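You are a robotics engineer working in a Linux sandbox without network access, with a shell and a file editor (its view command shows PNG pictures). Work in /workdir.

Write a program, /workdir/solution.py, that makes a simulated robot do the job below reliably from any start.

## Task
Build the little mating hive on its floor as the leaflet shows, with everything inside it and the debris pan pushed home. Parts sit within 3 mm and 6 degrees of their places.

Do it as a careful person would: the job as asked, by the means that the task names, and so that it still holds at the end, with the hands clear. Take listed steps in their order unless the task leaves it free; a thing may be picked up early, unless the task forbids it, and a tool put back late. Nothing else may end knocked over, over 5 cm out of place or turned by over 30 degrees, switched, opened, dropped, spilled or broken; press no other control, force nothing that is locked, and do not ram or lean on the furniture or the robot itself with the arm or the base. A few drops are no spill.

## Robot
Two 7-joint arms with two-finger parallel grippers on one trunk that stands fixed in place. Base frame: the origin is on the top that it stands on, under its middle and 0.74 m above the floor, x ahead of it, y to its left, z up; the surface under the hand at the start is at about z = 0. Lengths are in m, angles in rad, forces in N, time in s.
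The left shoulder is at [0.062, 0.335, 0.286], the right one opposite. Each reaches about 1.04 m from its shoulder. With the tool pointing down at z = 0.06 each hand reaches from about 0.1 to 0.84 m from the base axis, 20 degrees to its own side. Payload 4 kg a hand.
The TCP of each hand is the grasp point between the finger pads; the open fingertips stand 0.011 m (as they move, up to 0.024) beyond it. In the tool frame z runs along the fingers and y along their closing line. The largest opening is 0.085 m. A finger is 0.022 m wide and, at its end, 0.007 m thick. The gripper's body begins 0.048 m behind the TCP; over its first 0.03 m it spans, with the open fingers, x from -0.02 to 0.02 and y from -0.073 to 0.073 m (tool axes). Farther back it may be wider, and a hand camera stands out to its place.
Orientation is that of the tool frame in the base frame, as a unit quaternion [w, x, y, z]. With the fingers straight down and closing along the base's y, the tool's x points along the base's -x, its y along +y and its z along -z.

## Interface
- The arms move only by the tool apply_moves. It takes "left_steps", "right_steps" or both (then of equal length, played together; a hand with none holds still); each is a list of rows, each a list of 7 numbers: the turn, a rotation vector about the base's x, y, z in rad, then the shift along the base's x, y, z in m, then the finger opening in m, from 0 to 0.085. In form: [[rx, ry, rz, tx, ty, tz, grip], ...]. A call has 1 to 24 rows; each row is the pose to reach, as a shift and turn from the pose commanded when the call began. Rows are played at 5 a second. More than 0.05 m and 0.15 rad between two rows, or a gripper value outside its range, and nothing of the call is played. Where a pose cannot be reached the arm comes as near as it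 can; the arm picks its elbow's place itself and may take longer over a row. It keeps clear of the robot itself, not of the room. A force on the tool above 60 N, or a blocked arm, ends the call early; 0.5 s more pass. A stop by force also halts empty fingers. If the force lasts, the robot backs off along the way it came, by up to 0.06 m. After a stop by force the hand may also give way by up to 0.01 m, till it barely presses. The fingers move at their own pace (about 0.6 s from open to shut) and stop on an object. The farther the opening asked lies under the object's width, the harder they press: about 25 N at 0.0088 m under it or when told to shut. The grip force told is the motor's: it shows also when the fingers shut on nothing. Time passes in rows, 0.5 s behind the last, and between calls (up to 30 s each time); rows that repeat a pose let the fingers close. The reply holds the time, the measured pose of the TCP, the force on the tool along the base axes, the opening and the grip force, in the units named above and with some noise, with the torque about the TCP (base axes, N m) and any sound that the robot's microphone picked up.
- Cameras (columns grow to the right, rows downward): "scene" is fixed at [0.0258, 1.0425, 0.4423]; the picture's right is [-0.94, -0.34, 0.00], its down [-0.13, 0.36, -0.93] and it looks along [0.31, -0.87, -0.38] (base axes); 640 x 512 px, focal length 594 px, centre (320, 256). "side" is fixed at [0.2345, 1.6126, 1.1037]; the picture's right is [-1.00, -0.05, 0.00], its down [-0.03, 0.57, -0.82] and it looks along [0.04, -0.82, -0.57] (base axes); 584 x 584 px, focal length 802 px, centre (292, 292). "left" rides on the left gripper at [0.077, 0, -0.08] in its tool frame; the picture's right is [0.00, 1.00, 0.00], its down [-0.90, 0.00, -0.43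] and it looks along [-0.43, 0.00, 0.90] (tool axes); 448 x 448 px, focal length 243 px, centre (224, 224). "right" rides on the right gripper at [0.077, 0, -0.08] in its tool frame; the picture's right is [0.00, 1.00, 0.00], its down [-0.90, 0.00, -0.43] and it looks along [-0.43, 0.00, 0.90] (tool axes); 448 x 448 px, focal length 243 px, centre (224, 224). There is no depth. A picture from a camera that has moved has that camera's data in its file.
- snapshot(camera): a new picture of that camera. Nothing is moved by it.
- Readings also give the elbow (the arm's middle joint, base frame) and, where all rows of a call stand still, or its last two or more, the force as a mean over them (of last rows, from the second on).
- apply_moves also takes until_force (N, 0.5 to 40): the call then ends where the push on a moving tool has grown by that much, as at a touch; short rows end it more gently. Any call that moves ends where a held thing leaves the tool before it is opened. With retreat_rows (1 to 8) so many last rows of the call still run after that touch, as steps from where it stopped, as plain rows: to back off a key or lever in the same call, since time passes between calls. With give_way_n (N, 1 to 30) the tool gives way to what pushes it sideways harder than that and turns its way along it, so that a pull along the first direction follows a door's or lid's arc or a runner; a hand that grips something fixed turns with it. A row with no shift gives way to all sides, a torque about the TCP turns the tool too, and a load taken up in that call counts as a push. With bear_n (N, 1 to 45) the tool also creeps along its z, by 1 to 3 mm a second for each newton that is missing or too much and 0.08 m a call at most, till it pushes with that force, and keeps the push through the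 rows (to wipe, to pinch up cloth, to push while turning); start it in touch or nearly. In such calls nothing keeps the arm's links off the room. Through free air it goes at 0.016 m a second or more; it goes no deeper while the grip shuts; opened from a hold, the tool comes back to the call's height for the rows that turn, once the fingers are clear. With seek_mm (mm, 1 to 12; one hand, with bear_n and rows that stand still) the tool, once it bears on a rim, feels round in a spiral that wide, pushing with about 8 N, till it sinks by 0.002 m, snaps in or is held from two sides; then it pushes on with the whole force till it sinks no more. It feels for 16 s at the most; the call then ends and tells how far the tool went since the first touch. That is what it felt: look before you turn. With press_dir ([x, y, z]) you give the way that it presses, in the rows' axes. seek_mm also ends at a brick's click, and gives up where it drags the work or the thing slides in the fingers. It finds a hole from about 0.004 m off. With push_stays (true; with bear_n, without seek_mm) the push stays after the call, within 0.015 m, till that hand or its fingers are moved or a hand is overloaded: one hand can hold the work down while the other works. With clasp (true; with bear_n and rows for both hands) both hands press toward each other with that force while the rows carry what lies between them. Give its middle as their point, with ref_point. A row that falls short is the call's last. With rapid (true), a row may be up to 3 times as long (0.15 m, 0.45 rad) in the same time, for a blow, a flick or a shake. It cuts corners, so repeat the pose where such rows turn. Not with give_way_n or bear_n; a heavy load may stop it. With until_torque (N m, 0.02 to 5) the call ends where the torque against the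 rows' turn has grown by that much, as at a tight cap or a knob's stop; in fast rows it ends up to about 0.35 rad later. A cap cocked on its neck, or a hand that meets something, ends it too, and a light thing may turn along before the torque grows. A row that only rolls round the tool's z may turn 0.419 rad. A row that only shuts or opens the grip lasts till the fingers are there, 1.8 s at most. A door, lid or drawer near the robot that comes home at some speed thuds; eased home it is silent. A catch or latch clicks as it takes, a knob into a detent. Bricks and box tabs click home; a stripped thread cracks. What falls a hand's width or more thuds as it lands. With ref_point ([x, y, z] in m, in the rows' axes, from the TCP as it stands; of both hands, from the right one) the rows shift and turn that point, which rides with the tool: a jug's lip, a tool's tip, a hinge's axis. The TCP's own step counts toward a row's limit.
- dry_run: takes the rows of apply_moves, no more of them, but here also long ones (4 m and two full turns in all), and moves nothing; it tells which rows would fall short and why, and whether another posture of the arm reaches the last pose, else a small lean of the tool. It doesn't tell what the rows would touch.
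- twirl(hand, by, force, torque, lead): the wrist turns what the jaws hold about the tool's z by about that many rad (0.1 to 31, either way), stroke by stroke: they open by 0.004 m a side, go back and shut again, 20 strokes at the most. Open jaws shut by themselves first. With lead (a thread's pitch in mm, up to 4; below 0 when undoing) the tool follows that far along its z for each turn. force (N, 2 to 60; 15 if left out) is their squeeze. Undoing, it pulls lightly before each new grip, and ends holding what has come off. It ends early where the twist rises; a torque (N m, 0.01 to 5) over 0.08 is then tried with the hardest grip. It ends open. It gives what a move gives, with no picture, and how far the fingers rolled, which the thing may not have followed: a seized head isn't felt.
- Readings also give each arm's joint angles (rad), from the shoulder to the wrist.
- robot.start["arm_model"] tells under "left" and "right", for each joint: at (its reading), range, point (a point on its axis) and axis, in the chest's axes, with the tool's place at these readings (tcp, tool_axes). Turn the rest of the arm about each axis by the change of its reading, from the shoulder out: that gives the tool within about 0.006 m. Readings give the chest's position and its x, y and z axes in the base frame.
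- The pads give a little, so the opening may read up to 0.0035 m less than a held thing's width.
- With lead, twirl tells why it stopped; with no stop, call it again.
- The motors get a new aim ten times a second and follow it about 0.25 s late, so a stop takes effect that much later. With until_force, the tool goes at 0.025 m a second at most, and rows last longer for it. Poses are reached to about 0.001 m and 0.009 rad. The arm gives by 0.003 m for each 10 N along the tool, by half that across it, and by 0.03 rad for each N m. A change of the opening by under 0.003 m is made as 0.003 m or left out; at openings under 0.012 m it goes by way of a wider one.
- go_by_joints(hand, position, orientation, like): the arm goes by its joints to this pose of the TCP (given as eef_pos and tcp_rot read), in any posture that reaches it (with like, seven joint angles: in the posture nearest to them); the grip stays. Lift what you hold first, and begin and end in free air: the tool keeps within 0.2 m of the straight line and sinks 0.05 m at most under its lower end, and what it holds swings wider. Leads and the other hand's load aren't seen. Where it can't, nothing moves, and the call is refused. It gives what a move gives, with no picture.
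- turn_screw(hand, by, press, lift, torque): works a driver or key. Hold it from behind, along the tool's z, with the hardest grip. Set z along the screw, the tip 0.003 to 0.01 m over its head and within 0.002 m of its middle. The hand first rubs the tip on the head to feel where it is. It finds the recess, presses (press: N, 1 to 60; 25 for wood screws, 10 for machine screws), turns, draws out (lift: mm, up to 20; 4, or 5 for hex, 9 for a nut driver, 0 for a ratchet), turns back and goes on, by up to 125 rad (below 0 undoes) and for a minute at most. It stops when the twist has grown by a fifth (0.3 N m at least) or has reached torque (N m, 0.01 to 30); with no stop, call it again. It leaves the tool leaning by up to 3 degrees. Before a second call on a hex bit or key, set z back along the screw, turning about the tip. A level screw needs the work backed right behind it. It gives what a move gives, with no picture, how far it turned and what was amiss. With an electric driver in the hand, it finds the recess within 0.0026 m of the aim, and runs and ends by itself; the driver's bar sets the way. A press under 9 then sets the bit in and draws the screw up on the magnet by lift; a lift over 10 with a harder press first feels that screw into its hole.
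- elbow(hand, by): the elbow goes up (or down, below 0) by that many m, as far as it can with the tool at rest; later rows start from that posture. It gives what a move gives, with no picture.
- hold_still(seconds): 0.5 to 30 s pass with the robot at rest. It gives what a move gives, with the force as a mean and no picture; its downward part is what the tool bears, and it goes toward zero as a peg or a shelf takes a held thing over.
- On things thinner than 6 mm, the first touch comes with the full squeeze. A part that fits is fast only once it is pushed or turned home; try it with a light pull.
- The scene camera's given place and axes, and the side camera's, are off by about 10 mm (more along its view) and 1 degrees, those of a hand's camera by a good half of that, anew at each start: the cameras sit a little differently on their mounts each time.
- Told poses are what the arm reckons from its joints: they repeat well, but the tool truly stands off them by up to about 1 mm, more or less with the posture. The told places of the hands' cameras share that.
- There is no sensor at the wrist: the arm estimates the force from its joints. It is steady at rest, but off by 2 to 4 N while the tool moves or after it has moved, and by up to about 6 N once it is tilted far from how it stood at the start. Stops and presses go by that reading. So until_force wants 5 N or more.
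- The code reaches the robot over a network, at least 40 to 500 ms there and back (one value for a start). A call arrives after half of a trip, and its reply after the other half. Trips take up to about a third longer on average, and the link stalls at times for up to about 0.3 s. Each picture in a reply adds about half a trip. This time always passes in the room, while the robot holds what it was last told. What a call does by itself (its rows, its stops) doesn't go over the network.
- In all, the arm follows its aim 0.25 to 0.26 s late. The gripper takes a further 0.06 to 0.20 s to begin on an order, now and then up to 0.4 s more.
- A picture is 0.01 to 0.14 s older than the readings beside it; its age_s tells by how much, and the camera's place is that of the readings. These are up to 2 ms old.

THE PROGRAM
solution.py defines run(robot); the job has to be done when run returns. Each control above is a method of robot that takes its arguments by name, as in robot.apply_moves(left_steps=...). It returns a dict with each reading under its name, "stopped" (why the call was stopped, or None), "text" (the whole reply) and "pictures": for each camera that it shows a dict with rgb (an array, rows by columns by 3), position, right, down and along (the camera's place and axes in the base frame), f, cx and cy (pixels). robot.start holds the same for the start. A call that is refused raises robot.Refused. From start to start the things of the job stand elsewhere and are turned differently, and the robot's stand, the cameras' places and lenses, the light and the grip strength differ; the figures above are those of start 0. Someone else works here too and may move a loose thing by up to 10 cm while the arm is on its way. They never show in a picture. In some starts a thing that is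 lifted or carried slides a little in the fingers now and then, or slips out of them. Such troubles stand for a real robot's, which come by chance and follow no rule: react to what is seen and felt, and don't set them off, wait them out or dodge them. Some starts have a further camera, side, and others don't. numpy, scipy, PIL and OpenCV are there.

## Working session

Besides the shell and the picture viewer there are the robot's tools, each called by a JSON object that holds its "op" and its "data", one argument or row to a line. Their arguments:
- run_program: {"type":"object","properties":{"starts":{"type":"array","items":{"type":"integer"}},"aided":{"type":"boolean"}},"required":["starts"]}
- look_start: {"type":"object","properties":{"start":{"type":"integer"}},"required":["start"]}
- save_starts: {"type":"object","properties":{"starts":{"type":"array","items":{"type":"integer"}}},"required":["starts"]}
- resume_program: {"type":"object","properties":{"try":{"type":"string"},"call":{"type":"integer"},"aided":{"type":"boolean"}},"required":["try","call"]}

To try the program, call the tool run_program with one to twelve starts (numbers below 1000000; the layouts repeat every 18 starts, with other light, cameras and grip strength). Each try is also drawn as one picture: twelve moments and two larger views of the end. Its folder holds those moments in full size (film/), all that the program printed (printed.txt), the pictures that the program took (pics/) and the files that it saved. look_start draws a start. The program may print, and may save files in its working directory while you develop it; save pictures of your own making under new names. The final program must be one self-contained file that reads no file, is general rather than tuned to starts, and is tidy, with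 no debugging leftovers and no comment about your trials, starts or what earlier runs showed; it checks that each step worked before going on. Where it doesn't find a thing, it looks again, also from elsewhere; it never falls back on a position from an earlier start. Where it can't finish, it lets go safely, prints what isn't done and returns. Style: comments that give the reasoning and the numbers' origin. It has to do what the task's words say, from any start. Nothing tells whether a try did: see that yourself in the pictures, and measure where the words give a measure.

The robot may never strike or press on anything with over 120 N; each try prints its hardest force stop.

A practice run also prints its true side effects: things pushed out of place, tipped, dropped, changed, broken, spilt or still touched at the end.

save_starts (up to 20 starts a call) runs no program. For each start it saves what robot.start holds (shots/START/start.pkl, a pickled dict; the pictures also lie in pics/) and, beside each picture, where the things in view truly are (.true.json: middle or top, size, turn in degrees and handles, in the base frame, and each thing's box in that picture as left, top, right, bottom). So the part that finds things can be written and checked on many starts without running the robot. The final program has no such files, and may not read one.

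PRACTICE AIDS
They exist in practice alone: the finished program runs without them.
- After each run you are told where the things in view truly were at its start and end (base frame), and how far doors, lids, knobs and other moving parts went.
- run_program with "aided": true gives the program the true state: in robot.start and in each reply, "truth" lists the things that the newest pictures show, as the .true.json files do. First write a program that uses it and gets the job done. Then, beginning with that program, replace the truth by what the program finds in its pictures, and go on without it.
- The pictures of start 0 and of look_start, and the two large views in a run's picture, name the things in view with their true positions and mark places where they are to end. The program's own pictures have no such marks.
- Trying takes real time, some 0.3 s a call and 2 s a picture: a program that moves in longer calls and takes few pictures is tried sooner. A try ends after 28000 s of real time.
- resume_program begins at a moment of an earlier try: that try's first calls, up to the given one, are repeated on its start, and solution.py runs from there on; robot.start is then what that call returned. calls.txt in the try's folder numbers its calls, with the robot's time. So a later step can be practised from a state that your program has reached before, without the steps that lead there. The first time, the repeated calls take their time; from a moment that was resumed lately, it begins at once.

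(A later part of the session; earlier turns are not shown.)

```bash
cd /workdir; cat src/d_vision.py
```

```text
# ----------------------------------------------------------------------------
# Pictures.  Only the hands' cameras are used: they come close, and their
# poses are known from the joints.
# ----------------------------------------------------------------------------
# The camera in the tool frame, as the robot's description gives it.
MOUNT = pose((0.0767, 0, -0.0803), turn(EY * -0.4445) @ turn(EZ * np.pi / 2))
# Within one picture the told camera pose is good to about 2 mrad and 0.8 mm; the
# mount as a whole may be off by 10 mrad and 6 mm.
VIEW_SCATTER = np.repeat([0.002, 0.8 * MM], 3)
MOUNT_SCATTER = np.repeat([0.010, 6 * MM], 3)


# A shade is (log red/green, log blue/green, log green) less the table's, which takes
# out each camera's cast and exposure.  A colour runs from its lit to its shaded look.
SHADES = {WOOD: [(-0.05, -0.14, 0.65), (0.17, -0.52, -0.9)], GREEN: [(-0.42, 0.06, 0.5), (-0.42, -0.22, -1.0)],
          BLUE: [(-0.47, 0.52, 0.45), (-0.48, 0.42, -1.3)], YELLOW: [(-0.07, -0.38, 0.75), (0.10, -0.85, -0.9)],
          RED: [(0.38, 0.21, 0.1), (1.20, 0.05, -1.4)], ORANGE: [(0.28, -0.25, 0.3), (0.75, -1.10, -1.4)],
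          CREAM: [(-0.18, 0.09, 0.9), (-0.09, 0.0, -0.2)], GREY: [(-0.21, 0.23, 0.9), (-0.18, 0.18, -1.1)],
          BROWN: [(0.04, -0.09, 0.3), (0.16, -0.34, -1.2)], PAPER: [(-0.20, 0.14, 0.9), (-0.19, 0.12, 0.3)],
          VENEER: [(-0.02, 0.02, 0.2), (0.03, -0.04, -0.9)]}
SHADE_SPREAD = np.array([0.07, 0.09, 0.5])


class Camera:
    """What is learnt about one camera: the error of its mount, and the table's tint in it."""

    def __init__(self):
        self.error = np.zeros(6)
        self.doubt = 8 * MM
        self.table = np.array([0.25, -0.30, 4.5])

    def learn_table(self, views):
        """Take the table's shade as the median of what lies at its height ahead of the robot."""
        ground = np.mgrid[0.1:0.55:0.01, -0.35:0.35:0.01, 0:1].reshape(3, -1).T
        shades = []
        for view in views:
            points = carry(inverse(view.T), ground)
            shades.append(look_up(view.shades, view.pixels(points[view.open_to(points)])))
        self.table = np.median(np.vstack(shades), 0)


def look_up(image, pixels, smooth=False):
    """The image's values at an array of pixel places; zero outside."""
    pixels = np.asarray(pixels, np.float32)
    if pixels.size == 0:
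        return np.zeros(pixels.shape[:-1] + image.shape[2:], image.dtype)
    how = cv2.INTER_CUBIC if smooth else cv2.INTER_LINEAR
    rows = pixels.reshape(-1, pixels.shape[-2], 2)
    # OpenCV takes maps of less than 32768 rows.
    values = [cv2.remap(image, rows[i:i + 30000], None, how) for i in range(0, len(rows), 30000)]
    return np.concatenate(values).reshape(pixels.shape[:-1] + image.shape[2:])


def distinct(across, along, faint):
    """How distinct an edge is (0 to 4), from the picture's slopes across and along it."""
    return ((across - 1.5 * along) / faint).clip(0, 4)


class View:
    """One picture with its camera's pose, and how far away the robot's own body is in each pixel."""

    def __init__(self, picture, camera, balls):
        self.camera, self.slip = camera, np.zeros(6)
        axes = np.array([picture["right"], picture["down"], picture["along"]]).T
        self.told = pose(picture["position"], Rotation.from_matrix(axes).as_matrix())
        # The told centre counts from the corner of the first pixel, not from its middle.
        self.f, self.centre = picture["f"], np.array([picture["cx"], picture["cy"]]) - 0.5
        self.rgb = picture["rgb"]
        soft = cv2.GaussianBlur(self.rgb.astype(np.float32), (0, 0), 0.6)
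        self.slopes = cv2.Scharr(soft, -1, 1, 0) / 32, cv2.Scharr(soft, -1, 0, 1) / 32
        # A step counts as an edge from 3 % of the brightness, over the grain of 1.5 levels.
        self.faint = 0.03 * cv2.GaussianBlur(soft.mean(2), (0, 0), 1.5) + 1.5
        logs = np.log(soft + 3)
        self.shades = np.dstack([logs[..., 0] - logs[..., 1], logs[..., 2] - logs[..., 1], logs[..., 1]])
        self.balls, self.maps = balls, {}
        self.mask_robot()

    @property
    def T(self):
        return self.told @ nudge(self.camera.error + self.slip)

    def mask_robot(self):
        self.robot = np.full(self.faint.shape, 9, np.float32)
        centres = carry(inverse(self.T), self.balls[:, :3])
        around = np.linspace(0, 2 * np.pi, 16, endpoint=False)[:, None]
        for i in np.argsort(-centres[:, 2]):
            centre, radius = centres[i], self.balls[i, 3] + self.camera.doubt
            if centre[2] > 0.5 * radius and centre @ centre > (1.3 * radius) ** 2:
                right = unit(np.cross(EY, centre))
                rim = centre + 1.05 * radius * (np.cos(around) * right + np.sin(around) * np.cross(unit(centre), right))
                outline = self.pixels(rim).clip(-5000, 5000).round().astype(np.int32)
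                cv2.fillConvexPoly(self.robot, outline, centre[2] - self.balls[i, 3] / 2)

    def pixels(self, points):
        """Where points given in the camera's own axes lie in the picture."""
        return points[..., :2] / np.maximum(points[..., 2:], 1e-3) * self.f + self.centre

    def open_to(self, points):
        """Which points (camera axes) are in the picture and not behind the robot."""
        pixels = self.pixels(points)
        inside = (abs(pixels - self.centre) < self.centre - 4).all(-1) & (points[..., 2] > 0.03)
        column, row = np.moveaxis(np.where(inside[..., None], pixels + 0.5, 0).astype(int), -1, 0)
        return inside & (self.robot[row, column] > points[..., 2])

    def visible(self, points, scene):
        """Which points (camera axes) nothing hides."""
        clear = self.open_to(points)
        for thing in scene:
            if clear.any():
                local = inverse(thing.T) @ self.T
                clear[clear] = thing.shape.hits(local[:3, 3], points[clear] @ local[:3, :3].T) > 0.9995
        return clear

    def worth(self, things):
        """How much of the things is in the picture, and how large."""
        points = carry(inverse(self.T), np.vstack([carry(t.T, t.shape.skin[::40, :3]) for t in things]))
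        return (self.open_to(points) / np.linalg.norm(points, axis=1)).mean()

    def likeness(self, colour):
        """How like the colour each pixel is, from 0 to 1."""
        if colour not in self.maps:
            lit, shaded = np.array(SHADES[colour]) / SHADE_SPREAD
            offset, line = ((self.shades - self.camera.table) / SHADE_SPREAD - lit).astype(np.float32), np.float32(shaded - lit)
            share = (offset @ line / (line @ line)).clip(0, 1.3)
            # Colours scatter more in the shade, and the more the darker their weakest channel is.
            slack = 1 + 0.7 * share + {RED: 1, ORANGE: 1, YELLOW: 0.5, BLUE: 0.5}.get(colour, 0) * (1 + 1.5 * share)
            self.maps[colour] = 1 / (1 + (((offset - share[..., None] * line) ** 2).sum(2) / (3 * slack ** 2)) ** 3)
        return self.maps[colour]

    def depths(self, scene):
        """How far off the robot or a known thing is in each pixel."""
        height, width = self.robot.shape
        grid = (np.mgrid[1.5:width:4, 1.5:height:4].T - self.centre) / self.f
        rays = np.c_[grid.reshape(-1, 2), np.ones(grid.size // 2)]
        nearest = np.full(len(rays), 9.0)
        for thing in scene:
            local = inverse(thing.T) @ self.T
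            nearest = np.minimum(nearest, thing.shape.hits(local[:3, 3], rays @ local[:3, :3].T))
        nearest = cv2.erode(nearest.reshape(grid.shape[:2]).astype(np.float32), np.ones((3, 3)))
        return np.minimum(self.robot, cv2.resize(nearest, (width, height), interpolation=cv2.INTER_NEAREST))

    def edges_of(self, thing, scene):
        """Point, direction and number of the thing's edges as far as they show, in its own frame."""
        to_camera = inverse(self.T) @ thing.T
        edges = thing.shape.outlines(inverse(to_camera)[:3, 3])
        # Points closer together than two pixels tell nothing new.
        pixel = np.linalg.norm(carry(to_camera, thing.shape.middle)) / self.f
        edges = edges[::max(1, int(2 * pixel / thing.shape.spacing))]
        edges = edges[self.visible(carry(to_camera, edges[:, :3]), scene)]
        return np.c_[edges[:, :3] + thing.shape.bevel * edges[:, 6:9], edges[:, 3:6], edges[:, 9]]

    def pictured(self, thing, edges):
        """The edge points in the camera's axes, the way across each in the picture, and whether it has a length there."""
        to_camera = inverse(self.T) @ thing.T
        points, directions = carry(to_camera, edges[:, :3]), edges[:, 3:6] @ to_camera[:3, :3].T
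        along = directions[:, :2] - points[:, :2] * directions[:, 2:] / np.maximum(points[:, 2:], 1e-3)
        length = np.linalg.norm(along, axis=1) + 1e-9
        return points, along[:, ::-1] * [-1, 1] / length[:, None], length > 0.25

    def edge_maps(self):
        """How distinct an edge each pixel has, for each of eight ways that it may run."""
        x, y = self.slopes
        xx, yy, xy = (np.einsum("ijk,ijk->ij", a, b) / 3 for a, b in ((x, x), (y, y), (x, y)))
        maps = []
        for angle in np.arange(8) * np.pi / 8:
            along = (xx + yy) / 2 + (xx - yy) / 2 * math.cos(2 * angle) + xy * math.sin(2 * angle)
            maps.append(np.sqrt(distinct(np.sqrt(abs(xx + yy - along)), np.sqrt(abs(along)), self.faint)))
        return np.array(maps, np.float16)

    def agreement(self, things, scene, motions):
        """For each motion of the things: how distinct the picture's edges are under theirs, as a sum and a count."""
        edges = [(thing.T, self.edges_of(thing, scene)) for thing in things]
        ends = np.vstack([carry(T, np.stack([rows[:, :3], rows[:, :3] + MM * rows[:, 3:6]], 1)) for T, rows in edges])
        ends = np.float32(ends[np.random.default_rng(0).permutation(len(ends))[:300]])
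        to_camera = np.float32(inverse(self.T) @ motions)
        first, second = (ends[:, k] @ to_camera[:, :3, :3].swapaxes(1, 2) + to_camera[:, None, :3, 3] for k in (0, 1))
        pixels, shown = self.pixels(first), self.open_to(first)
        run = self.pixels(second) - pixels
        way = (np.arctan2(run[..., 1], run[..., 0]) * 8 / np.pi).round().astype(int) % 8
        column, row = np.moveaxis(np.where(shown[..., None], pixels + 0.5, 0).astype(int), -1, 0)
        return np.array([(self.edge_maps[way, row, column] * shown).sum(1, float), shown.sum(1)])

    def nearest_edges(self, pixels, normals, reach):
        """How far along each normal the picture has an edge, and how distinct it is (0 to 1)."""
        offsets = np.arange(-reach - 0.5, reach + 0.6, 0.5)
        places = pixels[:, None] + normals[:, None] * offsets[:, None]
        x, y = (look_up(slope, places, True) for slope in self.slopes)
        a, b = normals[:, None, :1], normals[:, None, 1:]
        across, along = np.sqrt(((x * a + y * b) ** 2).mean(2)), np.sqrt(((y * a - x * b) ** 2).mean(2))
        strength = distinct(across, along, look_up(self.faint, places).clip(1.5))[:, 1:-1]
        peaks = (across[:, 1:-1] >= across[:, :-2]) & (across[:, 1:-1] > across[:, 2:]) & (strength > 0.7)
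        rows = np.arange(len(pixels))
        best = (peaks * np.sqrt(strength) * np.exp(-1.4 * (offsets[1:-1] / reach) ** 2)).argmax(1)
        before, at, after = (across[rows, best + k] for k in range(3))
        exact = offsets[best + 1] + 0.25 * (before - after) / np.minimum(before - 2 * at + after, -1e-6)
        found = peaks[rows, best]
        return exact * found, strength[rows, best] / 4 * found


# ----------------------------------------------------------------------------
# Fitting poses to the edges in pictures.
# ----------------------------------------------------------------------------
def standing(shift, angle):
    """How far a thing that rests on something level may be off: about and along the base's axes."""
    return np.array([0.002, 0.002, angle, shift, shift, 0.3 * MM])


def level(T, rest=np.eye(4)):
    """The pose with the height and tilt of a resting pose; by default, upright on the table."""
    return flat(*T[:2, 3], yaw_of(T @ inverse(rest)), rest[2, 3]) @ pose(rotation=rest[:3, :3])


def fit(views, scene, free, using, reaches=(4, 3, 2, 1.5, 1.5), mounts=False, scatter=VIEW_SCATTER, locks=None):
    """Move things till the edges of those in `using` lie on edges in the views (Gauss-Newton, robustly weighted).

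    free maps each thing to how far it may be off, as turns and shifts at its pivot; what
    rides on a free thing goes with it.  Each view's pose may give by the scatter, and with
    mounts each camera's too.  Edges are sought within each of the reaches (pixels) in turn.
    With locks, a view's pose for each (view, thing), they are first sought as seen from there.
    """
    cameras = list(dict.fromkeys(view.camera for view in views)) if mounts else []
    place = {unknown: 6 * i + np.arange(6) for i, unknown in enumerate([*free, *views, *cameras])}
    prior = np.concatenate([*free.values(), *[scatter] * len(views), *[MOUNT_SCATTER] * len(cameras)]) ** -2.0
    state = np.concatenate([np.zeros(6 * len(free)), *[v.slip for v in views], *[c.error for c in cameras]])
    for step, reach in enumerate(reaches):
        if step % 3 == 0:
            showing = {(view, thing): view.edges_of(thing, scene) for view in views for thing in using}
        pivots = {mover: mover.pivot() for mover in free}
        H, g = np.diag(prior), -prior * state
        for (view, thing), edges in showing.items():
            locked = bool(locks) and step == 0
            if len(edges) < 4 or locked and (view, thing) not in locks:
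                continue
            points, normals, usable = view.pictured(thing, edges)
            pixels = view.pixels(points)
            sought = view.pixels(carry(inverse(locks[view, thing]) @ thing.T, edges[:, :3])) if locked else pixels
            offsets, weights = view.nearest_edges(sought, normals, reach)
            # Neighbouring points err alike, so each counts as if it were good to a pixel only.
            weights = weights * usable / (1 + (offsets / (0.3 * reach)) ** 2)
            offsets += ((sought - pixels) * normals).sum(1)
            pull = np.c_[normals, -(normals * points[:, :2]).sum(1) / points[:, 2]] * view.f / points[:, 2:]
            blocks = {eye: -np.c_[np.cross(points, pull), pull] for eye in (view, view.camera) if eye in place}
            for mover in {thing, thing.on}.intersection(free):
                pivot = inverse(view.T) @ pivots[mover]
                blocks[mover] = np.c_[np.cross(points - pivot[:3, 3], pull) @ pivot[:3, :3], pull @ pivot[:3, :3]]
            rows, index = np.column_stack([*blocks.values(), offsets]), np.concatenate([place[unknown] for unknown in blocks])
            # A whole edge may be off by 0.2 mm in the shape and 0.15 pixels in the picture,
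            # which no number of points on it averages out.
            members = (np.unique(edges[:, 6])[:, None] == edges[:, 6]) * weights
            sums, variance = members @ rows, (0.2 * MM * view.f / points[:, 2].mean()) ** 2 + 0.15 ** 2
            products = (rows.T * weights) @ rows - (sums.T / (members.sum(1) + 1 / variance)) @ sums
            H[np.ix_(index, index)] += products[:-1, :-1]
            g[index] += products[:-1, -1]
        change = np.linalg.solve(H, g)
        state += change
        # What rides is moved first, while its carrier still stands where the pivots were taken.
        for mover in sorted(free, key=lambda m: m.on not in free):
            mover.T = pivots[mover] @ nudge(change[place[mover]]) @ inverse(pivots[mover]) @ mover.T
        for view in views:
            view.slip = state[place[view]].copy()
        for camera in cameras:
            camera.error = state[place[camera]].copy()


def family(thing, scene):
    """The thing and what rides on it."""
    return [thing] + [other for other in scene if other.on is thing]


# How well pictures bear things out: the shares of their edges and of their colours that are
# there, a score made of both, and how many pixels of edge were in sight.  A true match has
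# 0.6 to 0.85 of its edges there, one that is a few pixels off up to 0.55, a false one up to 0.4.
Support = collections.namedtuple("Support", "score edges colours length")
GOOD, FAIR = 0.68, 0.5


def support(views, scene, things):
    edge = colour = edge_count = colour_count = length = 0
    for view, thing in itertools.product(views, things):
        to_camera = inverse(view.T) @ thing.T
        # Near views show more, and count for more.
        weight = 1 / (carry(to_camera, thing.shape.middle) ** 2).sum()
        edges = view.edges_of(thing, scene)
        if len(edges):
            points, normals, usable = view.pictured(thing, edges)
            offsets, strength = view.nearest_edges(view.pixels(points), normals, 1.5)
            edge += weight * (usable * (strength > 0) * np.exp(-offsets ** 2 / 2)).sum()
            edge_count, length = edge_count + weight * usable.sum(), length + 2 * usable.sum()
        skin = thing.shape.skin[thing.shape.skin[:, 6] != PLAIN][::3]
        points = carry(to_camera, skin[:, :3])
        facing = -(unit(points) * (skin[:, 3:6] @ to_camera[:3, :3].T)).sum(1)
        shown = facing > 0.2
        shown[shown] = view.visible(points[shown], scene)
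        for kind in np.unique(skin[shown, 6]):
            these = shown & (skin[:, 6] == kind)
            colour += weight * look_up(view.likeness(int(kind)), view.pixels(points[these])) @ facing[these]
        colour_count += weight * facing[shown].sum()
    edges, colours = edge / max(edge_count, 1e-9), colour / max(colour_count, 1e-9)
    return Support(edges * min(1, 0.5 + colours), edges, colours, length)


@contextlib.contextmanager
def on_trial(views):
    """A fit that may be a wrong one mustn't leave its mark on the views."""
    slips = [view.slip for view in views]
    yield
    for view, view.slip in zip(views, slips):
        pass


def likely_motions(views, scene, things, pivot, *spans):
    """The three motions that put the things' edges best on the pictures', out of a grid of them.

    The grid has turns about and shifts along the pivot's axes: a list of values for each.
    Round its ten highest peaks it is gone through again, three times as finely.
    """
    def scored(grid):
        rows = grid.reshape(-1, 6)
        motions = np.tile(np.eye(4), (len(rows), 1, 1))
        motions[:, :3, :3], motions[:, :3, 3] = Rotation.from_rotvec(rows[:, :3]).as_matrix(), rows[:, 3:]
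        total, count = sum(view.agreement(things, scene, pivot @ motions @ inverse(pivot)) for view in views)
        # A few points may lie on edges by chance.
        return (total / (count + 30) * (count > 20)).reshape(grid.shape[:-1])

    grid = np.stack(np.meshgrid(*spans, indexing="ij"), -1)
    scores = scored(grid)
    peaks = (scores == ndimage.maximum_filter(scores, 3)) & (scores > 0)
    if not peaks.any():
        return []
    thirds = [np.arange(-2, 3) * (span[1] - span[0]) / 3 if np.ndim(span) else [0] for span in spans]
    grid = grid[peaks][np.argsort(-scores[peaks])[:10], None] + list(itertools.product(*thirds))
    scores = scored(grid)
    return [pivot @ nudge(grid[i, scores[i].argmax()]) @ inverse(pivot) for i in np.argsort(-scores.max(1))[:3]]


def lock_on(view, scene, things):
    """The pose from which the view shows the things as they stand, or None.

    Edges lie only a few pixels apart, so a fit from one start may settle on the wrong ones.
    """
    best, best_pose, pixels = FAIR, None, np.arange(-12, 13, 1.5) / view.f
    for motion in likely_motions([view], scene, things, view.T, pixels, pixels, 0, 0, 0, 0):
        with on_trial([view]):
            view.slip = view.slip - np.r_[turn_of(inverse(view.T) @ motion @ view.T), 0, 0, 0]
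            fit([view], scene, {}, things, (3, 2.5, 2, 2, 1.5, 1.5), scatter=MOUNT_SCATTER)
            found = support([view], scene, things)
            if found.score > best:
                best, best_pose = found.score, view.T
        if best > GOOD:
            break
    return best_pose


def careful_fit(views, scene, free, groups, mounts=False):
    """Fit things after locking each view on to each group of them; tells the views that locked on to the first."""
    poses = {(view, i): lock_on(view, scene, group) for view in views for i, group in enumerate(groups)}
    locks = {(view, thing): T for (view, i), T in poses.items() if T is not None for thing in groups[i]}
    fit(views, scene, free, sum(groups, []), (2, 2.5, 2, 1.5, 1.5, 1.5), mounts, locks=locks)
    return [view for view in views if poses[view, 0] is not None]


# ----------------------------------------------------------------------------
# Searching.  The pictures are laid onto level planes at the heights of a thing's
# upper faces, and its pattern of colours and edges is slid and turned over them.
# ----------------------------------------------------------------------------
EDGE = -1


def pattern(things, cell):
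    """Rows of x, y, height, colour (or EDGE), direction and weight, for the things seen from
    above.  Their faces and edges count for them, their colour just beyond counts against."""
    def uncovered(points, slack):
        eye = 50 * EZ
        return np.min([t.shape.hits(carry(inverse(t.T), eye), (points - eye) @ t.T[:3, :3]) for t in things], 0) > 1 + slack

    rows = []
    for thing in things:
        skin, edges = thing.shape.skin, thing.shape.edges
        skin = skin[(skin[:, 3:6] @ thing.T[2, :3] > 0.45) & (skin[:, 6] != PLAIN)]
        rows.append(np.c_[carry(thing.T, skin[:, :3]), skin[:, 6], np.zeros(len(skin))])
        along = edges[:, 3:6] @ thing.T[:3, :3].T
        level = abs(along[:, 2]) < 0.3
        # Edges on the ground are hidden from half of all sides.
        edges = np.c_[carry(thing.T, edges[:, :3]), np.full(len(edges), EDGE), np.arctan2(along[:, 1], along[:, 0])][level]
        rows.append(edges[edges[:, 2] > thing.middle()[2] * (thing.shape.half[2] > 7 * MM and thing.shape is not FLOOR)- MM])
    rows = np.vstack(rows)
    rows = rows[uncovered(rows[:, :3], -1e-5)]
    # Heights within a cell of one another share a plane, and the six fullest planes are kept.
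    heights, groups, dice = [], [], np.random.default_rng(0)
    while len(rows) and len(heights) < 6:
        counts = (abs(rows[::7, None, 2] - rows[:, 2]) < 0.6 * cell).sum(1)
        on_plane = abs(rows[:, 2] - rows[::7, 2][counts.argmax()]) < 0.6 * cell
        heights.append(np.median(rows[on_plane, 2]))
        rows[on_plane, 2] = heights[-1]
        groups += [rows[on_plane & (rows[:, 3] == kind)] for kind in np.unique(rows[on_plane, 3])]
        rows = rows[abs(rows[:, 2] - heights[-1]) > max(0.6 * cell, np.ptp(rows[:, 2]) * (cell > 10 * MM) / 8)]
    faces, lines, beyond = [], [], []
    for group in groups:
        count = 2 + int(2 * math.sqrt(len(group)))
        (lines if group[0, 3] == EDGE else faces).append(dice.permutation(group)[:count])
        if group[0, 3] != EDGE:
            around = dice.uniform(0, 2 * np.pi, 600)
            outside = dice.choice(group, 600)
            outside[:, :2] += 3 * cell * np.c_[np.cos(around), np.sin(around)]
            clear = np.min([t.shape.distance(carry(inverse(t.T), outside[:, :3])) for t in things], 0) > 1.5 * cell
            beyond.append(outside[clear & uncovered(outside[:, :3], 1)][:count])
    return np.vstack([np.c_[rows, np.full(len(rows), weight / max(len(rows), 1))]
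                      for rows, weight in zip(map(np.vstack, (faces, lines, beyond)), (0.5, 1.0, -0.3))])


def plane_evidence(views, scene, grid, wanted):
    """For each wanted (height, colour or EDGE): what the views show over the grid at that height.

    An edge is a complex number of twice its direction, so that edges which agree add up.
    """
    sums = {key: [0, 0.1] for key in wanted}
    for view in views:
        depths, from_base = view.depths(scene), inverse(view.T)
        level = (grid @ from_base[:3, :2].T + from_base[:3, 3]).astype(np.float32)
        for height in {key[0] for key in wanted}:
            points = level + np.float32(height * from_base[:3, 2])
            pixels = view.pixels(points).astype(np.float32)
            shown = (points[..., 2] > 0.03) & (look_up(depths, pixels) > points[..., 2] + 0.003)
            weight = cv2.erode(np.float32(shown), None) / np.einsum("ijk,ijk->ij", points, points)
            for key in (key for key in wanted if key[0] == height and weight.any()):
                if key[1] == EDGE:
                    shades = look_up(view.shades, pixels)
                    x, y = cv2.Sobel(shades, -1, 0, 1), cv2.Sobel(shades, -1, 1, 0)
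                    xx, yy, xy = (np.einsum("ijk,ijk->ij", a, b) for a, b in ((x, x), (y, y), (x, y)))
                    # A step of 12 % (four times that, after Sobel) counts half.
                    value = (yy - xx - 2j * xy) / (xx + yy + 0.5 ** 2)
                else:
                    value = look_up(view.likeness(int(key[1])), pixels)
                sums[key] = sums[key][0] + weight * value, sums[key][1] + weight
    means = {key: total / weight + np.zeros(grid.shape[:2]) for key, (total, weight) in sums.items()}
    return {key: [cv2.GaussianBlur(np.float32(part), (0, 0), 0.7) for part in (mean.real, mean.imag)] for key, mean in means.items()}


def likely_places(views, scene, things, within, count):
    """The planar motions that bring the things to where the views show them best.

    within(points) tells which places on the table may be tried.
    """
    cell = np.clip(max(t.shape.radius for t in things) / 24, 2.5 * MM, 15 * MM)
    rows = pattern(things, cell)
    rim = int(np.linalg.norm(rows[:, :2], axis=1).max() / cell) + 2
    coarse = np.mgrid[-0.6:1.3:0.02, -1.2:1.2:0.02].reshape(2, -1).T
    coarse = coarse[within(coarse)]
    if len(coarse) == 0:
        return []
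    low, high = coarse.min(0) - 0.02 - rim * cell, coarse.max(0) + 0.02 + rim * cell
    grid = np.mgrid[low[0]:high[0]:cell, low[1]:high[1]:cell].transpose(1, 2, 0)
    planes = plane_evidence(views, scene, grid, {tuple(key) for key in rows[:, 2:4]})
    inner = grid[rim:-rim, rim:-rim]
    best, best_yaw = np.zeros((2, *inner.shape[:2]), np.float32)
    for yaw in 2 * np.pi * steps(2 * np.pi * rim, 2):
        total = np.zeros_like(best)
        cells = (rows[:, :2] @ turn(EZ * yaw)[:2, :2].T / cell).round().astype(int) + rim
        for (i, j), (height, kind, direction, weight) in zip(cells.tolist(), rows[:, 2:].tolist()):
            shares = (math.cos(2 * (direction + yaw)), math.sin(2 * (direction + yaw))) if kind == EDGE else (1,)
            for plane, share in zip(planes[height, kind], shares):
                cv2.scaleAdd(plane[i:i + len(best), j:j + best.shape[1]], weight * share, total, total)
        best_yaw[total > best] = yaw
        best = np.maximum(best, total)
    best *= within(inner.reshape(-1, 2)).reshape(best.shape)
    peaks = np.argwhere((best == ndimage.maximum_filter(best, 7)) & (best > 0.12))
    peaks = sorted(map(tuple, peaks), key=lambda p: -best[p])[:count]
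    return [flat(*inner[p], float(best_yaw[p])) for p in peaks if best[p] > 0.7 * best[peaks[0]]]
```

```bash
cd /workdir; cat src/e_world.py src/f_planning.py
```

```text
# ----------------------------------------------------------------------------
# What is known of the table.
# ----------------------------------------------------------------------------
HALF_TURN = flat(0, 0, np.pi)
UPRIGHT = [np.eye(4)]


def lying(shape, *turns):
    """The poses in which the shape rests on the table after each of these turns (degrees)."""
    rotations = [turn(np.radians(vector)) for vector in turns]
    return [pose(-R @ shape.middle * [1, 1, 0] - EZ * (shape.edges[:, :3] @ R[2]).min(), R) for R in rotations]


# How far a thing may be off, as turns and shifts.  In the jaws it lies flat against the pads,
# but may slide down and turn between them; in a seat it keeps within the play of grooves or pegs,
# unless it has been left sitting askew or high.
IN_JAWS = np.array([0.005, 0.08, 0.008, 0.8 * MM, 0.6 * MM, 3 * MM])
SEATED = np.array([0.005, 0.005, 0.005, 0.5 * MM, 0.5 * MM, 0.5 * MM])
IN_RACK = np.array([0.02, 0.02, 0.02, 2 * MM, 2 * MM, 0.5 * MM])
IN_SLOT = np.array([0.003, 0.003, 0.008, 0.7 * MM, 3 * MM, 0.4 * MM])
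ASKEW = np.array([0.02, 0.02, 0.03, 2 * MM, 2 * MM, 3 * MM])

# A thing whose pictures score this much is taken without trying other places.
SURE = 0.58
# How far a thing is looked for that someone has moved (by up to 0.1 m).
MOVED = 0.14
RESTS = {CELL: UPRIGHT + lying(CELL, (0, 76, 0)), BLOCK: UPRIGHT + lying(BLOCK, (0, 90, 0), (90, 0, 0))}


class World:
    """The things of the job; those that have been found make up the scene."""

    def __init__(self):
        def new(name, shape, at=np.eye(4), on=None):
            return Thing(name, shape, at, on)

        self.room = new("room", ROOM)
        self.leaflet, self.table = new("leaflet", LEAFLET, LEAN, self.room), new("table", TABLE, on=self.room)
        self.floor, self.pan = new("floor", FLOOR), new("debris pan", PAN)
        self.feeder, self.candy = new("feeder", FEEDER), new("candy", CANDY)
        self.block, self.crown = new("entrance block", BLOCK), new("crown board", CROWN)
        self.cell, self.roof = new("queen cell", CELL), new("roof", ROOF)
        self.stand = new("cell stand", CELL_STAND)
        # The racks hold their parts 44 and 46 mm apart, on a base 8 mm thick.
        self.wall_rack, self.frame_rack = new("wall rack", WALL_RACK), new("frame rack", FRAME_RACK)
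        walls = zip(("entrance wall", "end wall", "side wall", "side wall"), (ENTRANCE_WALL, END_WALL, SIDE_WALL, SIDE_WALL))
        self.entrance_wall, self.end_wall, *self.side_walls = (
            new(name, shape, flat(0, (44 * i - 66) * MM, z=8 * MM), self.wall_rack) for i, (name, shape) in enumerate(walls))
        frames = zip(("frame", "frame", "frame", "excluder"), (FRAME, FRAME, FRAME, EXCLUDER))
        *self.frames, self.excluder = (
            new(name, shape, flat((46 * i - 69) * MM, 0, z=8 * MM), self.frame_rack) for i, (name, shape) in enumerate(frames))
        self.things = [thing for value in vars(self).values() for thing in np.atleast_1d(value)]
        self.scene = []

    def on_table(self, places, margin=0.0):
        """Which places lie on the table, as far as that is known."""
        if self.room not in self.scene:
            return np.linalg.norm(places - [0.3, 0], axis=1) < 0.9
        local = carry(inverse(self.room.T), np.c_[places, np.zeros(len(places))])[:, :2]
        return ((local > TABLE.least[:2] + margin) & (local < TABLE.most[:2] - margin)).all(1)

    def forget(self, thing):
        self.scene = [other for other in self.scene if other not in family(thing, self.things)]

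    def telling(self, thing):
        """What is looked for to find the thing: the racks' bases are of the table's colour,
        so their parts speak for them."""
        group = family(thing, self.things)
        return group if thing.shape in GRASPS else group[1:] or group

    def admit(self, thing):
        self.scene += [member for member in family(thing, self.things) if member is not self.table and member not in self.scene]

    def find(self, thing, views, near=None, first=False):
        """Search the views for the thing with what rides on it; if found, it joins the scene.

        near is a place and a distance to keep to.  With first, it is first tried where it was.
        """
        def within(places):
            return self.on_table(places) & (near is None or np.linalg.norm(places - near[0][:2], axis=1) < near[1])

        was = thing.T
        self.forget(thing)
        best = self.confirm(thing, views, False) if first else 0
        best_pose = thing.T if best else was
        for rest in RESTS.get(thing.shape, UPRIGHT):
            if best > SURE:
                break
            thing.T = rest
            for rank, move in enumerate(likely_places(views, self.scene, self.telling(thing), within, 4)):
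                thing.T = move @ rest
                score = self.confirm(thing, views) * (0.97 - 0.07 * rank)
                if score > best:
                    best, best_pose = score, thing.T
        thing.T = best_pose
        thing.turn_toward(was)
        if best > 0:
            self.admit(thing)
        return best > 0

    def confirm(self, thing, views, turning=True):
        """Fit the thing from where it is thought to be; zero if the pictures don't bear it out."""
        scene, telling = list(dict.fromkeys(self.scene + family(thing, self.things))), self.telling(thing)
        views, free = sorted(views, key=lambda v: -v.worth(telling))[:4], {thing: standing(15 * MM, 0.2)}
        start, around = thing.T, np.linspace(-1, 1, 13) * (4 * MM + 0.08 * thing.shape.radius)

        def fitted(motion, carefully=False):
            thing.T = motion @ start
            with on_trial(views):
                if carefully:
                    careful_fit(views, scene, free, [telling])
                else:
                    fit(views, scene, free, telling, (20, 16, 12, 9, 7, 6) * (thing is self.room) + (4, 3, 2, 1.5, 1.5))
                return support(views, scene, telling), thing.T

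        found, thing.T = best = fitted(np.eye(4))
        if found.score < GOOD and found.colours > 0.3 and thing is not self.room:
            thing.T = start
            motions = likely_motions(views, scene, telling, pose(thing.middle()), 0, 0, np.linspace(-0.2, 0.2, 21), around, around, 0)
            found, thing.T = best = max([best, *map(fitted, motions[:2])], key=lambda option: option[0])
            if 0.25 < found.score < GOOD:
                found, thing.T = max(best, fitted(thing.T @ inverse(start), True), key=lambda option: option[0])
        if turning and thing.shape in (CROWN, FLOOR):
            self.orient(thing, views, scene)
        NOTE("confirm", thing.name, thing.T, found)
        # Where the table meets the dark walls, much of its edge doesn't show.
        enough = 0.3 if thing is self.room else 0.45
        return found.score if found.edges > enough and found.colours > 0.3 and found.length > 25 else 0

    def follow(self, part, views):
        """Look for a held part that may have slid by up to 36 mm and swung round the pads."""
        def fitted(motion):
            part.T = motion @ was
            with on_trial(views):
                careful_fit(views, self.scene, {part: IN_JAWS}, [[part]])
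                return support(views, self.scene, [part]).score, part.T

        was, to_beat = part.T, support(views, self.scene, [part]).score + 0.1
        motions = likely_motions(views, self.scene, [part], part.pivot(), 0, np.linspace(-0.7, 0.7, 57), 0,
                                 np.linspace(-4, 4, 5) * MM, 0, np.arange(-6, 37, 1.5) * MM)
        score, found = max(map(fitted, motions), key=lambda option: option[0], default=(0, was))
        NOTE("   wide", score, to_beat, apart(found, was))
        part.T = found if score > to_beat else was

    def in_sight(self, thing, views):
        """The share of the thing's upper faces that the best of the views would show."""
        points = np.vstack([carry(t.T, t.shape.skin[t.shape.skin[:, 3:6] @ t.T[2, :3] > 0.4][::5, :3]) for t in self.telling(thing)])
        others = [other for other in self.scene if other not in family(thing, self.things)]
        return max(view.visible(carry(inverse(view.T), points), others).mean() for view in views)

    def refresh(self, views, place, but):
        """Bring up to date what else is in good sight near this place."""
        for thing in list(self.scene):
            if (thing.on is None and thing not in (self.room, *but) and math.dist(thing.middle(), place) < 0.3
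                    and self.in_sight(thing, views) > 0.8):
                self.find(thing, views, (thing.middle(), MOVED), True)
                self.admit(thing)

    def orient(self, thing, views, scene):
        """Of the two ways round that a nearly symmetric thing may stand, take the one that fits."""
        ways, scores = (thing.T, thing.T @ HALF_TURN), []
        for thing.T in ways:
            scores.append(support(views, scene, [thing]).edges)
        thing.T = ways[np.argmax(scores)]
def NOTE(*a): pass

# ----------------------------------------------------------------------------
# Planning: room to move, grasps, postures and routes.
# ----------------------------------------------------------------------------
NO_BALLS = np.zeros((0, 4))
AMPLE = 0.05
SWIVELS = np.array([0, -0.3, 0.3, -0.65, 0.65, -1.0, 1.0])


def room_from_things(balls, things, table=True):
    """For each set of balls, how near it comes to the things or the table (AMPLE at most)."""
    flat_list = balls.reshape(-1, 4)
    undersides = flat_list[:, 2] - flat_list[:, 3]
    gaps = np.minimum(undersides, AMPLE) if table else np.full(len(undersides), AMPLE)
    for thing in things:
        T, shape = thing.T, thing.shape
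        near = np.flatnonzero(undersides < thing.middle()[2] + abs(T[2, :3]) @ shape.half + AMPLE)
        local = (flat_list[near, :3] - T[:3, 3]) @ T[:3, :3]
        close = (np.maximum(abs(local - shape.middle) - shape.half, 0) ** 2).sum(1) < (flat_list[near, 3] + AMPLE) ** 2
        near = near[close]
        gaps[near] = np.minimum(gaps[near], shape.distance(local[close]) - flat_list[near, 3])
    return gaps.reshape(balls.shape[:-1]).min(-1)


def room_from_balls(balls, others):
    """For each set of balls, how near it comes to other balls (one set for all, or one for each)."""
    balls, others = np.float32(balls), np.float32(others)
    a, b = balls[..., :3], others[..., :3]
    squares = (a * a).sum(-1)[..., None] + (b * b).sum(-1)[..., None, :] - 2 * a @ b.swapaxes(-1, -2)
    return (np.sqrt(abs(squares)) - balls[..., 3:] - others[..., None, :, 3]).min((-1, -2))


def placed(tools, balls):
    """The balls of a tool frame at each of these poses."""
    centres = balls[:, :3] @ tools[..., :3, :3].swapaxes(-1, -2) + tools[..., None, :3, 3]
    return np.concatenate([centres, np.broadcast_to(balls[:, 3:], (*centres.shape[:-1], 1))], -1)


def raised(T, heights):
    return np.array([shifted(T, EZ * height) for height in heights])


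class Space:
    """The room that one arm has among some things and the rest of the robot.

    The limbs' shapes and paths are less exactly known than the hand's, so they are
    given 8 mm more from things; the robot itself is given 10 mm more.
    """

    def __init__(self, arm, things, others, gap, load=NO_BALLS):
        self.arm, self.things, self.gap, self.load = arm, things, gap, load
        self.others = np.vstack([POLE_BALLS, others])

    def room(self, q, hand_too=True):
        out, carriers = [np.zeros(0)], self.arm.carriers
        column, upper, limbs = (carriers == 0).sum(), (carriers <= 1).sum(), len(carriers)
        for i in range(0, len(q), 200):
            balls = self.arm.balls(q[i:i + 200], self.gap, self.load)
            from_robot = np.minimum(room_from_balls(balls[:, column:], self.others),
                                    room_from_balls(balls[:, (carriers <= 3).sum():], balls[:, :upper]))
            from_things = room_from_things(balls[:, column:limbs], self.things) - 8 * MM
            if hand_too:
                from_things = np.minimum(from_things, room_from_things(balls[:, limbs:], self.things))
            out.append(np.minimum(from_robot - 10 * MM, from_things))
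        return np.concatenate(out)

    def postures(self, lines, hand_too=False):
        """For each line of tool poses: the best postures along it, and what they cost (inf: none).

        Dear are a swung elbow, little room, joints near their stops, and a stretched
        elbow or wrist, where small steps of the tool ask for large ones of the joints.
        """
        count, length = lines.shape[:2]
        best, costs = np.zeros((count, length, 7)), np.full(count, np.inf)
        for swivel in SWIVELS:
            todo = np.flatnonzero(costs > abs(swivel) + 0.15)
            if len(todo) == 0:
                break
            q, good = self.arm.solve(lines[todo], swivel)
            q, good = q.reshape(-1, length, 7), good.reshape(-1, length).all(1)
            good &= (abs(np.diff(q, axis=1)) < 1.5).all((1, 2))
            todo, q = todo[good], q[good]
            room = self.room(q.reshape(-1, 7), hand_too).reshape(-1, length).min(1)
            cost = (abs(swivel) + 40 * (0.03 - room).clip(0) + np.where(room > 0, 0, np.inf)
                    + 5 * (0.25 - self.arm.slack(q).min(1)).clip(0) + 3 * (0.6 - q[..., 3].min(1)).clip(0)
                    + 4 * (0.35 - abs(q[..., 5]).min(1)).clip(0))
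            better = cost < costs[todo]
            best[todo[better]], costs[todo[better]] = q[better], cost[better]
        return best, costs

    def route(self, start, goal, lean=np.pi):
        """Postures that lead from start to goal by straight moves of the joints, or None.

        The shortest way over random by-places is tried, and what proves blocked is struck
        out.  lean is how far a load may tip on the way.  20 mm of room are wanted, except
        near the ends, and less is put up with only if there is no such way.
        """
        dice = np.random.default_rng(1)
        ends = np.array([start, goal])
        end_rooms = self.room(ends)
        uprights = self.arm.links(ends)[:, 7, 2, :3]

        def passable(q, wanted):
            tools = self.arm.links(q)[:, 7]
            way = np.linalg.norm((q[:, None] - ends) * LEVERS, axis=2)
            needed = np.minimum(wanted, (np.minimum(end_rooms, 0.01) - MM + 0.15 * way).min(1))
            level = (tools[:, 2, :3] @ uprights.T).max(1) > math.cos(lean + math.acos(min(1, uprights[0] @ uprights[1])) / 2) - (lean > 2)
            return level & (self.room(q) >= needed)

        for wanted, count, spread in (0.02, 0, 0), (0.02, 60, 0.08), (0.012, 200, 0.14), (0.005, 400, 0.2):
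            shares = dice.uniform(-0.3, 1.3, (count, 1)).clip(0, 1)
            seeds = start + shares * (goal - start) + dice.normal(0, spread, (count, 7)) * [2, 0, 2, 0, 0, 0, 0]
            nodes = ends
            if count:
                tools = self.arm.links(start + shares * (goal - start))[:, 7]
                # By-places lie aside from the straight way, above it, or drawn in toward the column.
                aside, above, inward = dice.uniform(0, 1, (3, count, 1))
                tools[:, :3, 3] += (aside * dice.normal(0, spread, (count, 3)) + above * (0.15 + spread) * EZ
                                    + inward ** 2 * 0.6 * (self.arm.shoulder - tools[:, :3, 3]) * [1, 1, 0])
                if lean < np.pi / 2:
                    tools[:, :3, :3] = Rotation.from_rotvec(np.cross(tools[:, :3, :3] @ uprights[0], EZ)).as_matrix() @ tools[:, :3, :3]
                vias, good = self.arm.settle(seeds, tools, 10)
                vias = vias[good & (self.arm.slack(vias) > 0.1)]
                nodes = np.vstack([ends, vias[passable(vias, wanted + 5 * MM)]]) if len(vias) else ends
            # Each stop on the way costs as much as 0.15 m of travel.
            lengths = np.linalg.norm((nodes[:, None] - nodes) * LEVERS, axis=2) + 0.15
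            checked = set()
            for _ in range(2 + count):
                distances, previous = dijkstra(lengths, directed=False, indices=1, return_predecessors=True)
                if np.isinf(distances[0]):
                    break
                path = [0]
                while path[-1] != 1:
                    path.append(previous[path[-1]])
                for a, b in set(itertools.pairwise(path)) - checked:
                    q = on_the_way(nodes[[a, b]], 0.015)
                    if not (passable(q[len(q) // 12::6], wanted).all() and passable(q, wanted).all()):
                        lengths[a, b] = lengths[b, a] = np.inf
                        break
                    checked.add((a, b))
                else:
                    return list(nodes[path[1:]])
        return None


# About how far the hand's outermost parts move for each radian of each joint.
LEVERS = np.array([0.7, 0.7, 0.5, 0.55, 0.35, 0.35, 0.15])


def on_the_way(route, spacing):
    """Postures all along a route, so close that no part of the arm goes farther than the spacing between two."""
    return np.vstack([a + steps(abs(b - a) @ LEVERS, spacing)[:, None] * (b - a) for a, b in itertools.pairwise(route)])


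class Grasp:
    """The tool's pose in a thing's frame, the width that the jaws close on, and a cost."""

    def __init__(self, tool, width, cost=0.0):
        self.tool, self.width, self.cost = tool, width, cost


def grasps(centres, across, width, beyond, cost=0.0):
    """Grasps from every side round the line on which the jaws close, with the camera either way.

    The pads meet the thing at one of the centres (mm) and the fingertips reach beyond it
    by one of these lengths; the earlier a centre is named and the longer the length, the better.
    """
    found = []
    for (i, centre), extra in itertools.product(enumerate(centres), beyond):
        for pitch, sign in itertools.product(np.radians(np.arange(0, 360, 12)), (1, -1)):
            y = sign * unit(across)
            z = turn(y * pitch) @ (-EZ if abs(y[2]) < 0.9 else EX)
            tool = pose(np.array(centre) * MM + z * (extra * MM - fingertip(width * MM)), np.array([np.cross(y, z), y, z]).T)
            found.append(Grasp(tool, width * MM, cost + 0.5 * ((i + 1) // 2) + 75 * MM * (beyond[0] - extra)))
    return found


def along(centre, axis, *offsets):
    """The centre, and the places either way from it along an axis."""
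    return [centre] + [centre + sign * offset * axis for offset in offsets for sign in (1, -1)]


CORNERS = list(itertools.product((1, -1), repeat=2))
GRASPS = {
    FLOOR: sum((grasps([(94.5 * a, 58 * b, 108)], EX, 25, [17]) + grasps([(98 * a, 54.5 * b, 108)], EY, 25, [17], 0.5) for a, b in CORNERS), []),
    # Jaws that close along the pan keep it from swinging down about its knob.
    PAN: grasps([(0, -73, 21)], EY, 16, [8]) + grasps([(0, -78.5, 18)], EX, 16, [10, 4], 1.5),
    FEEDER: grasps(along((0, 0, 66), EY, 22), EX, 45, [14]),
    CANDY: grasps([(0, 0, 29)], EX, 32, [5]) + grasps([(0, 0, 29)], EY, 72, [5], 1.0),
    END_WALL: grasps(along((0, 0, 91), EX, 24), EY, 8, [17, 8]),
    ENTRANCE_WALL: grasps(along((0, 0, 91), EX, 24), EY, 8, [17, 8]),
    SIDE_WALL: grasps(along((0, 0, 85), EX, 40), EY, 8, [15, 6]),
    EXCLUDER: grasps(along((0, 0, 94), EY, 25), EX, 6, [9, 4]),
    BLOCK: grasps(along((0, 0, 17), EX, 4, 7.5), EY, 50, [7, 3]) + grasps(along((0, 0, 16), EY, 14), EX, 12, [7, 2]),
    FRAME: grasps(along((0, 0, 82), EY, 25), EX, 18, [12, 8, 4]),
    # The crown board hangs level from its middle batten only; the others serve to fetch it from afar.
    CROWN: (grasps(along((0, 0, 16), EY, 20, 36), EX, 14, [7, 3])
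            + sum((grasps([(82 * a, 36 * b, 17.5)], EX, 14, [5], 9.0) for a, b in CORNERS), [])),
    CELL: sum((grasps([(0, 0, 38)], turn(EZ * angle) @ EX, 21.6, [4]) for angle in np.radians(np.arange(0, 180, 15))), []),
    ROOF: grasps(along((0, 0, 48), EX, 16), EY, 14, [8, 3]) + grasps([(0, 0, 48)], EX, 60, [8, 3], 0.7),
}


def push(pitch, sign):
    """Nearly shut fingers, 3 mm over the pan's tab and 4 mm behind its knob."""
    gap, y, z = 5 * MM, sign * EX, turn(EX * pitch) @ -EZ
    tips = [(0, back * MM, (6 + 11 * abs(math.sin(pitch))) * MM) for back in range(-130, -80)]
    tools = np.array([pose(tip - z * fingertip(gap), np.array([np.cross(y, z), y, z]).T) for tip in tips])
    knob = Thing("knob", Shape(rod(0, -73, 8, (3, 28), RED)), np.eye(4))
    return Grasp(tools[room_from_things(placed(tools, finger_balls(gap)), [knob], False) > 4 * MM][-1], gap)


PUSHES = [push(pitch, sign) for pitch in np.radians(np.arange(-48, 49, 12)) for sign in (1, -1)]
```

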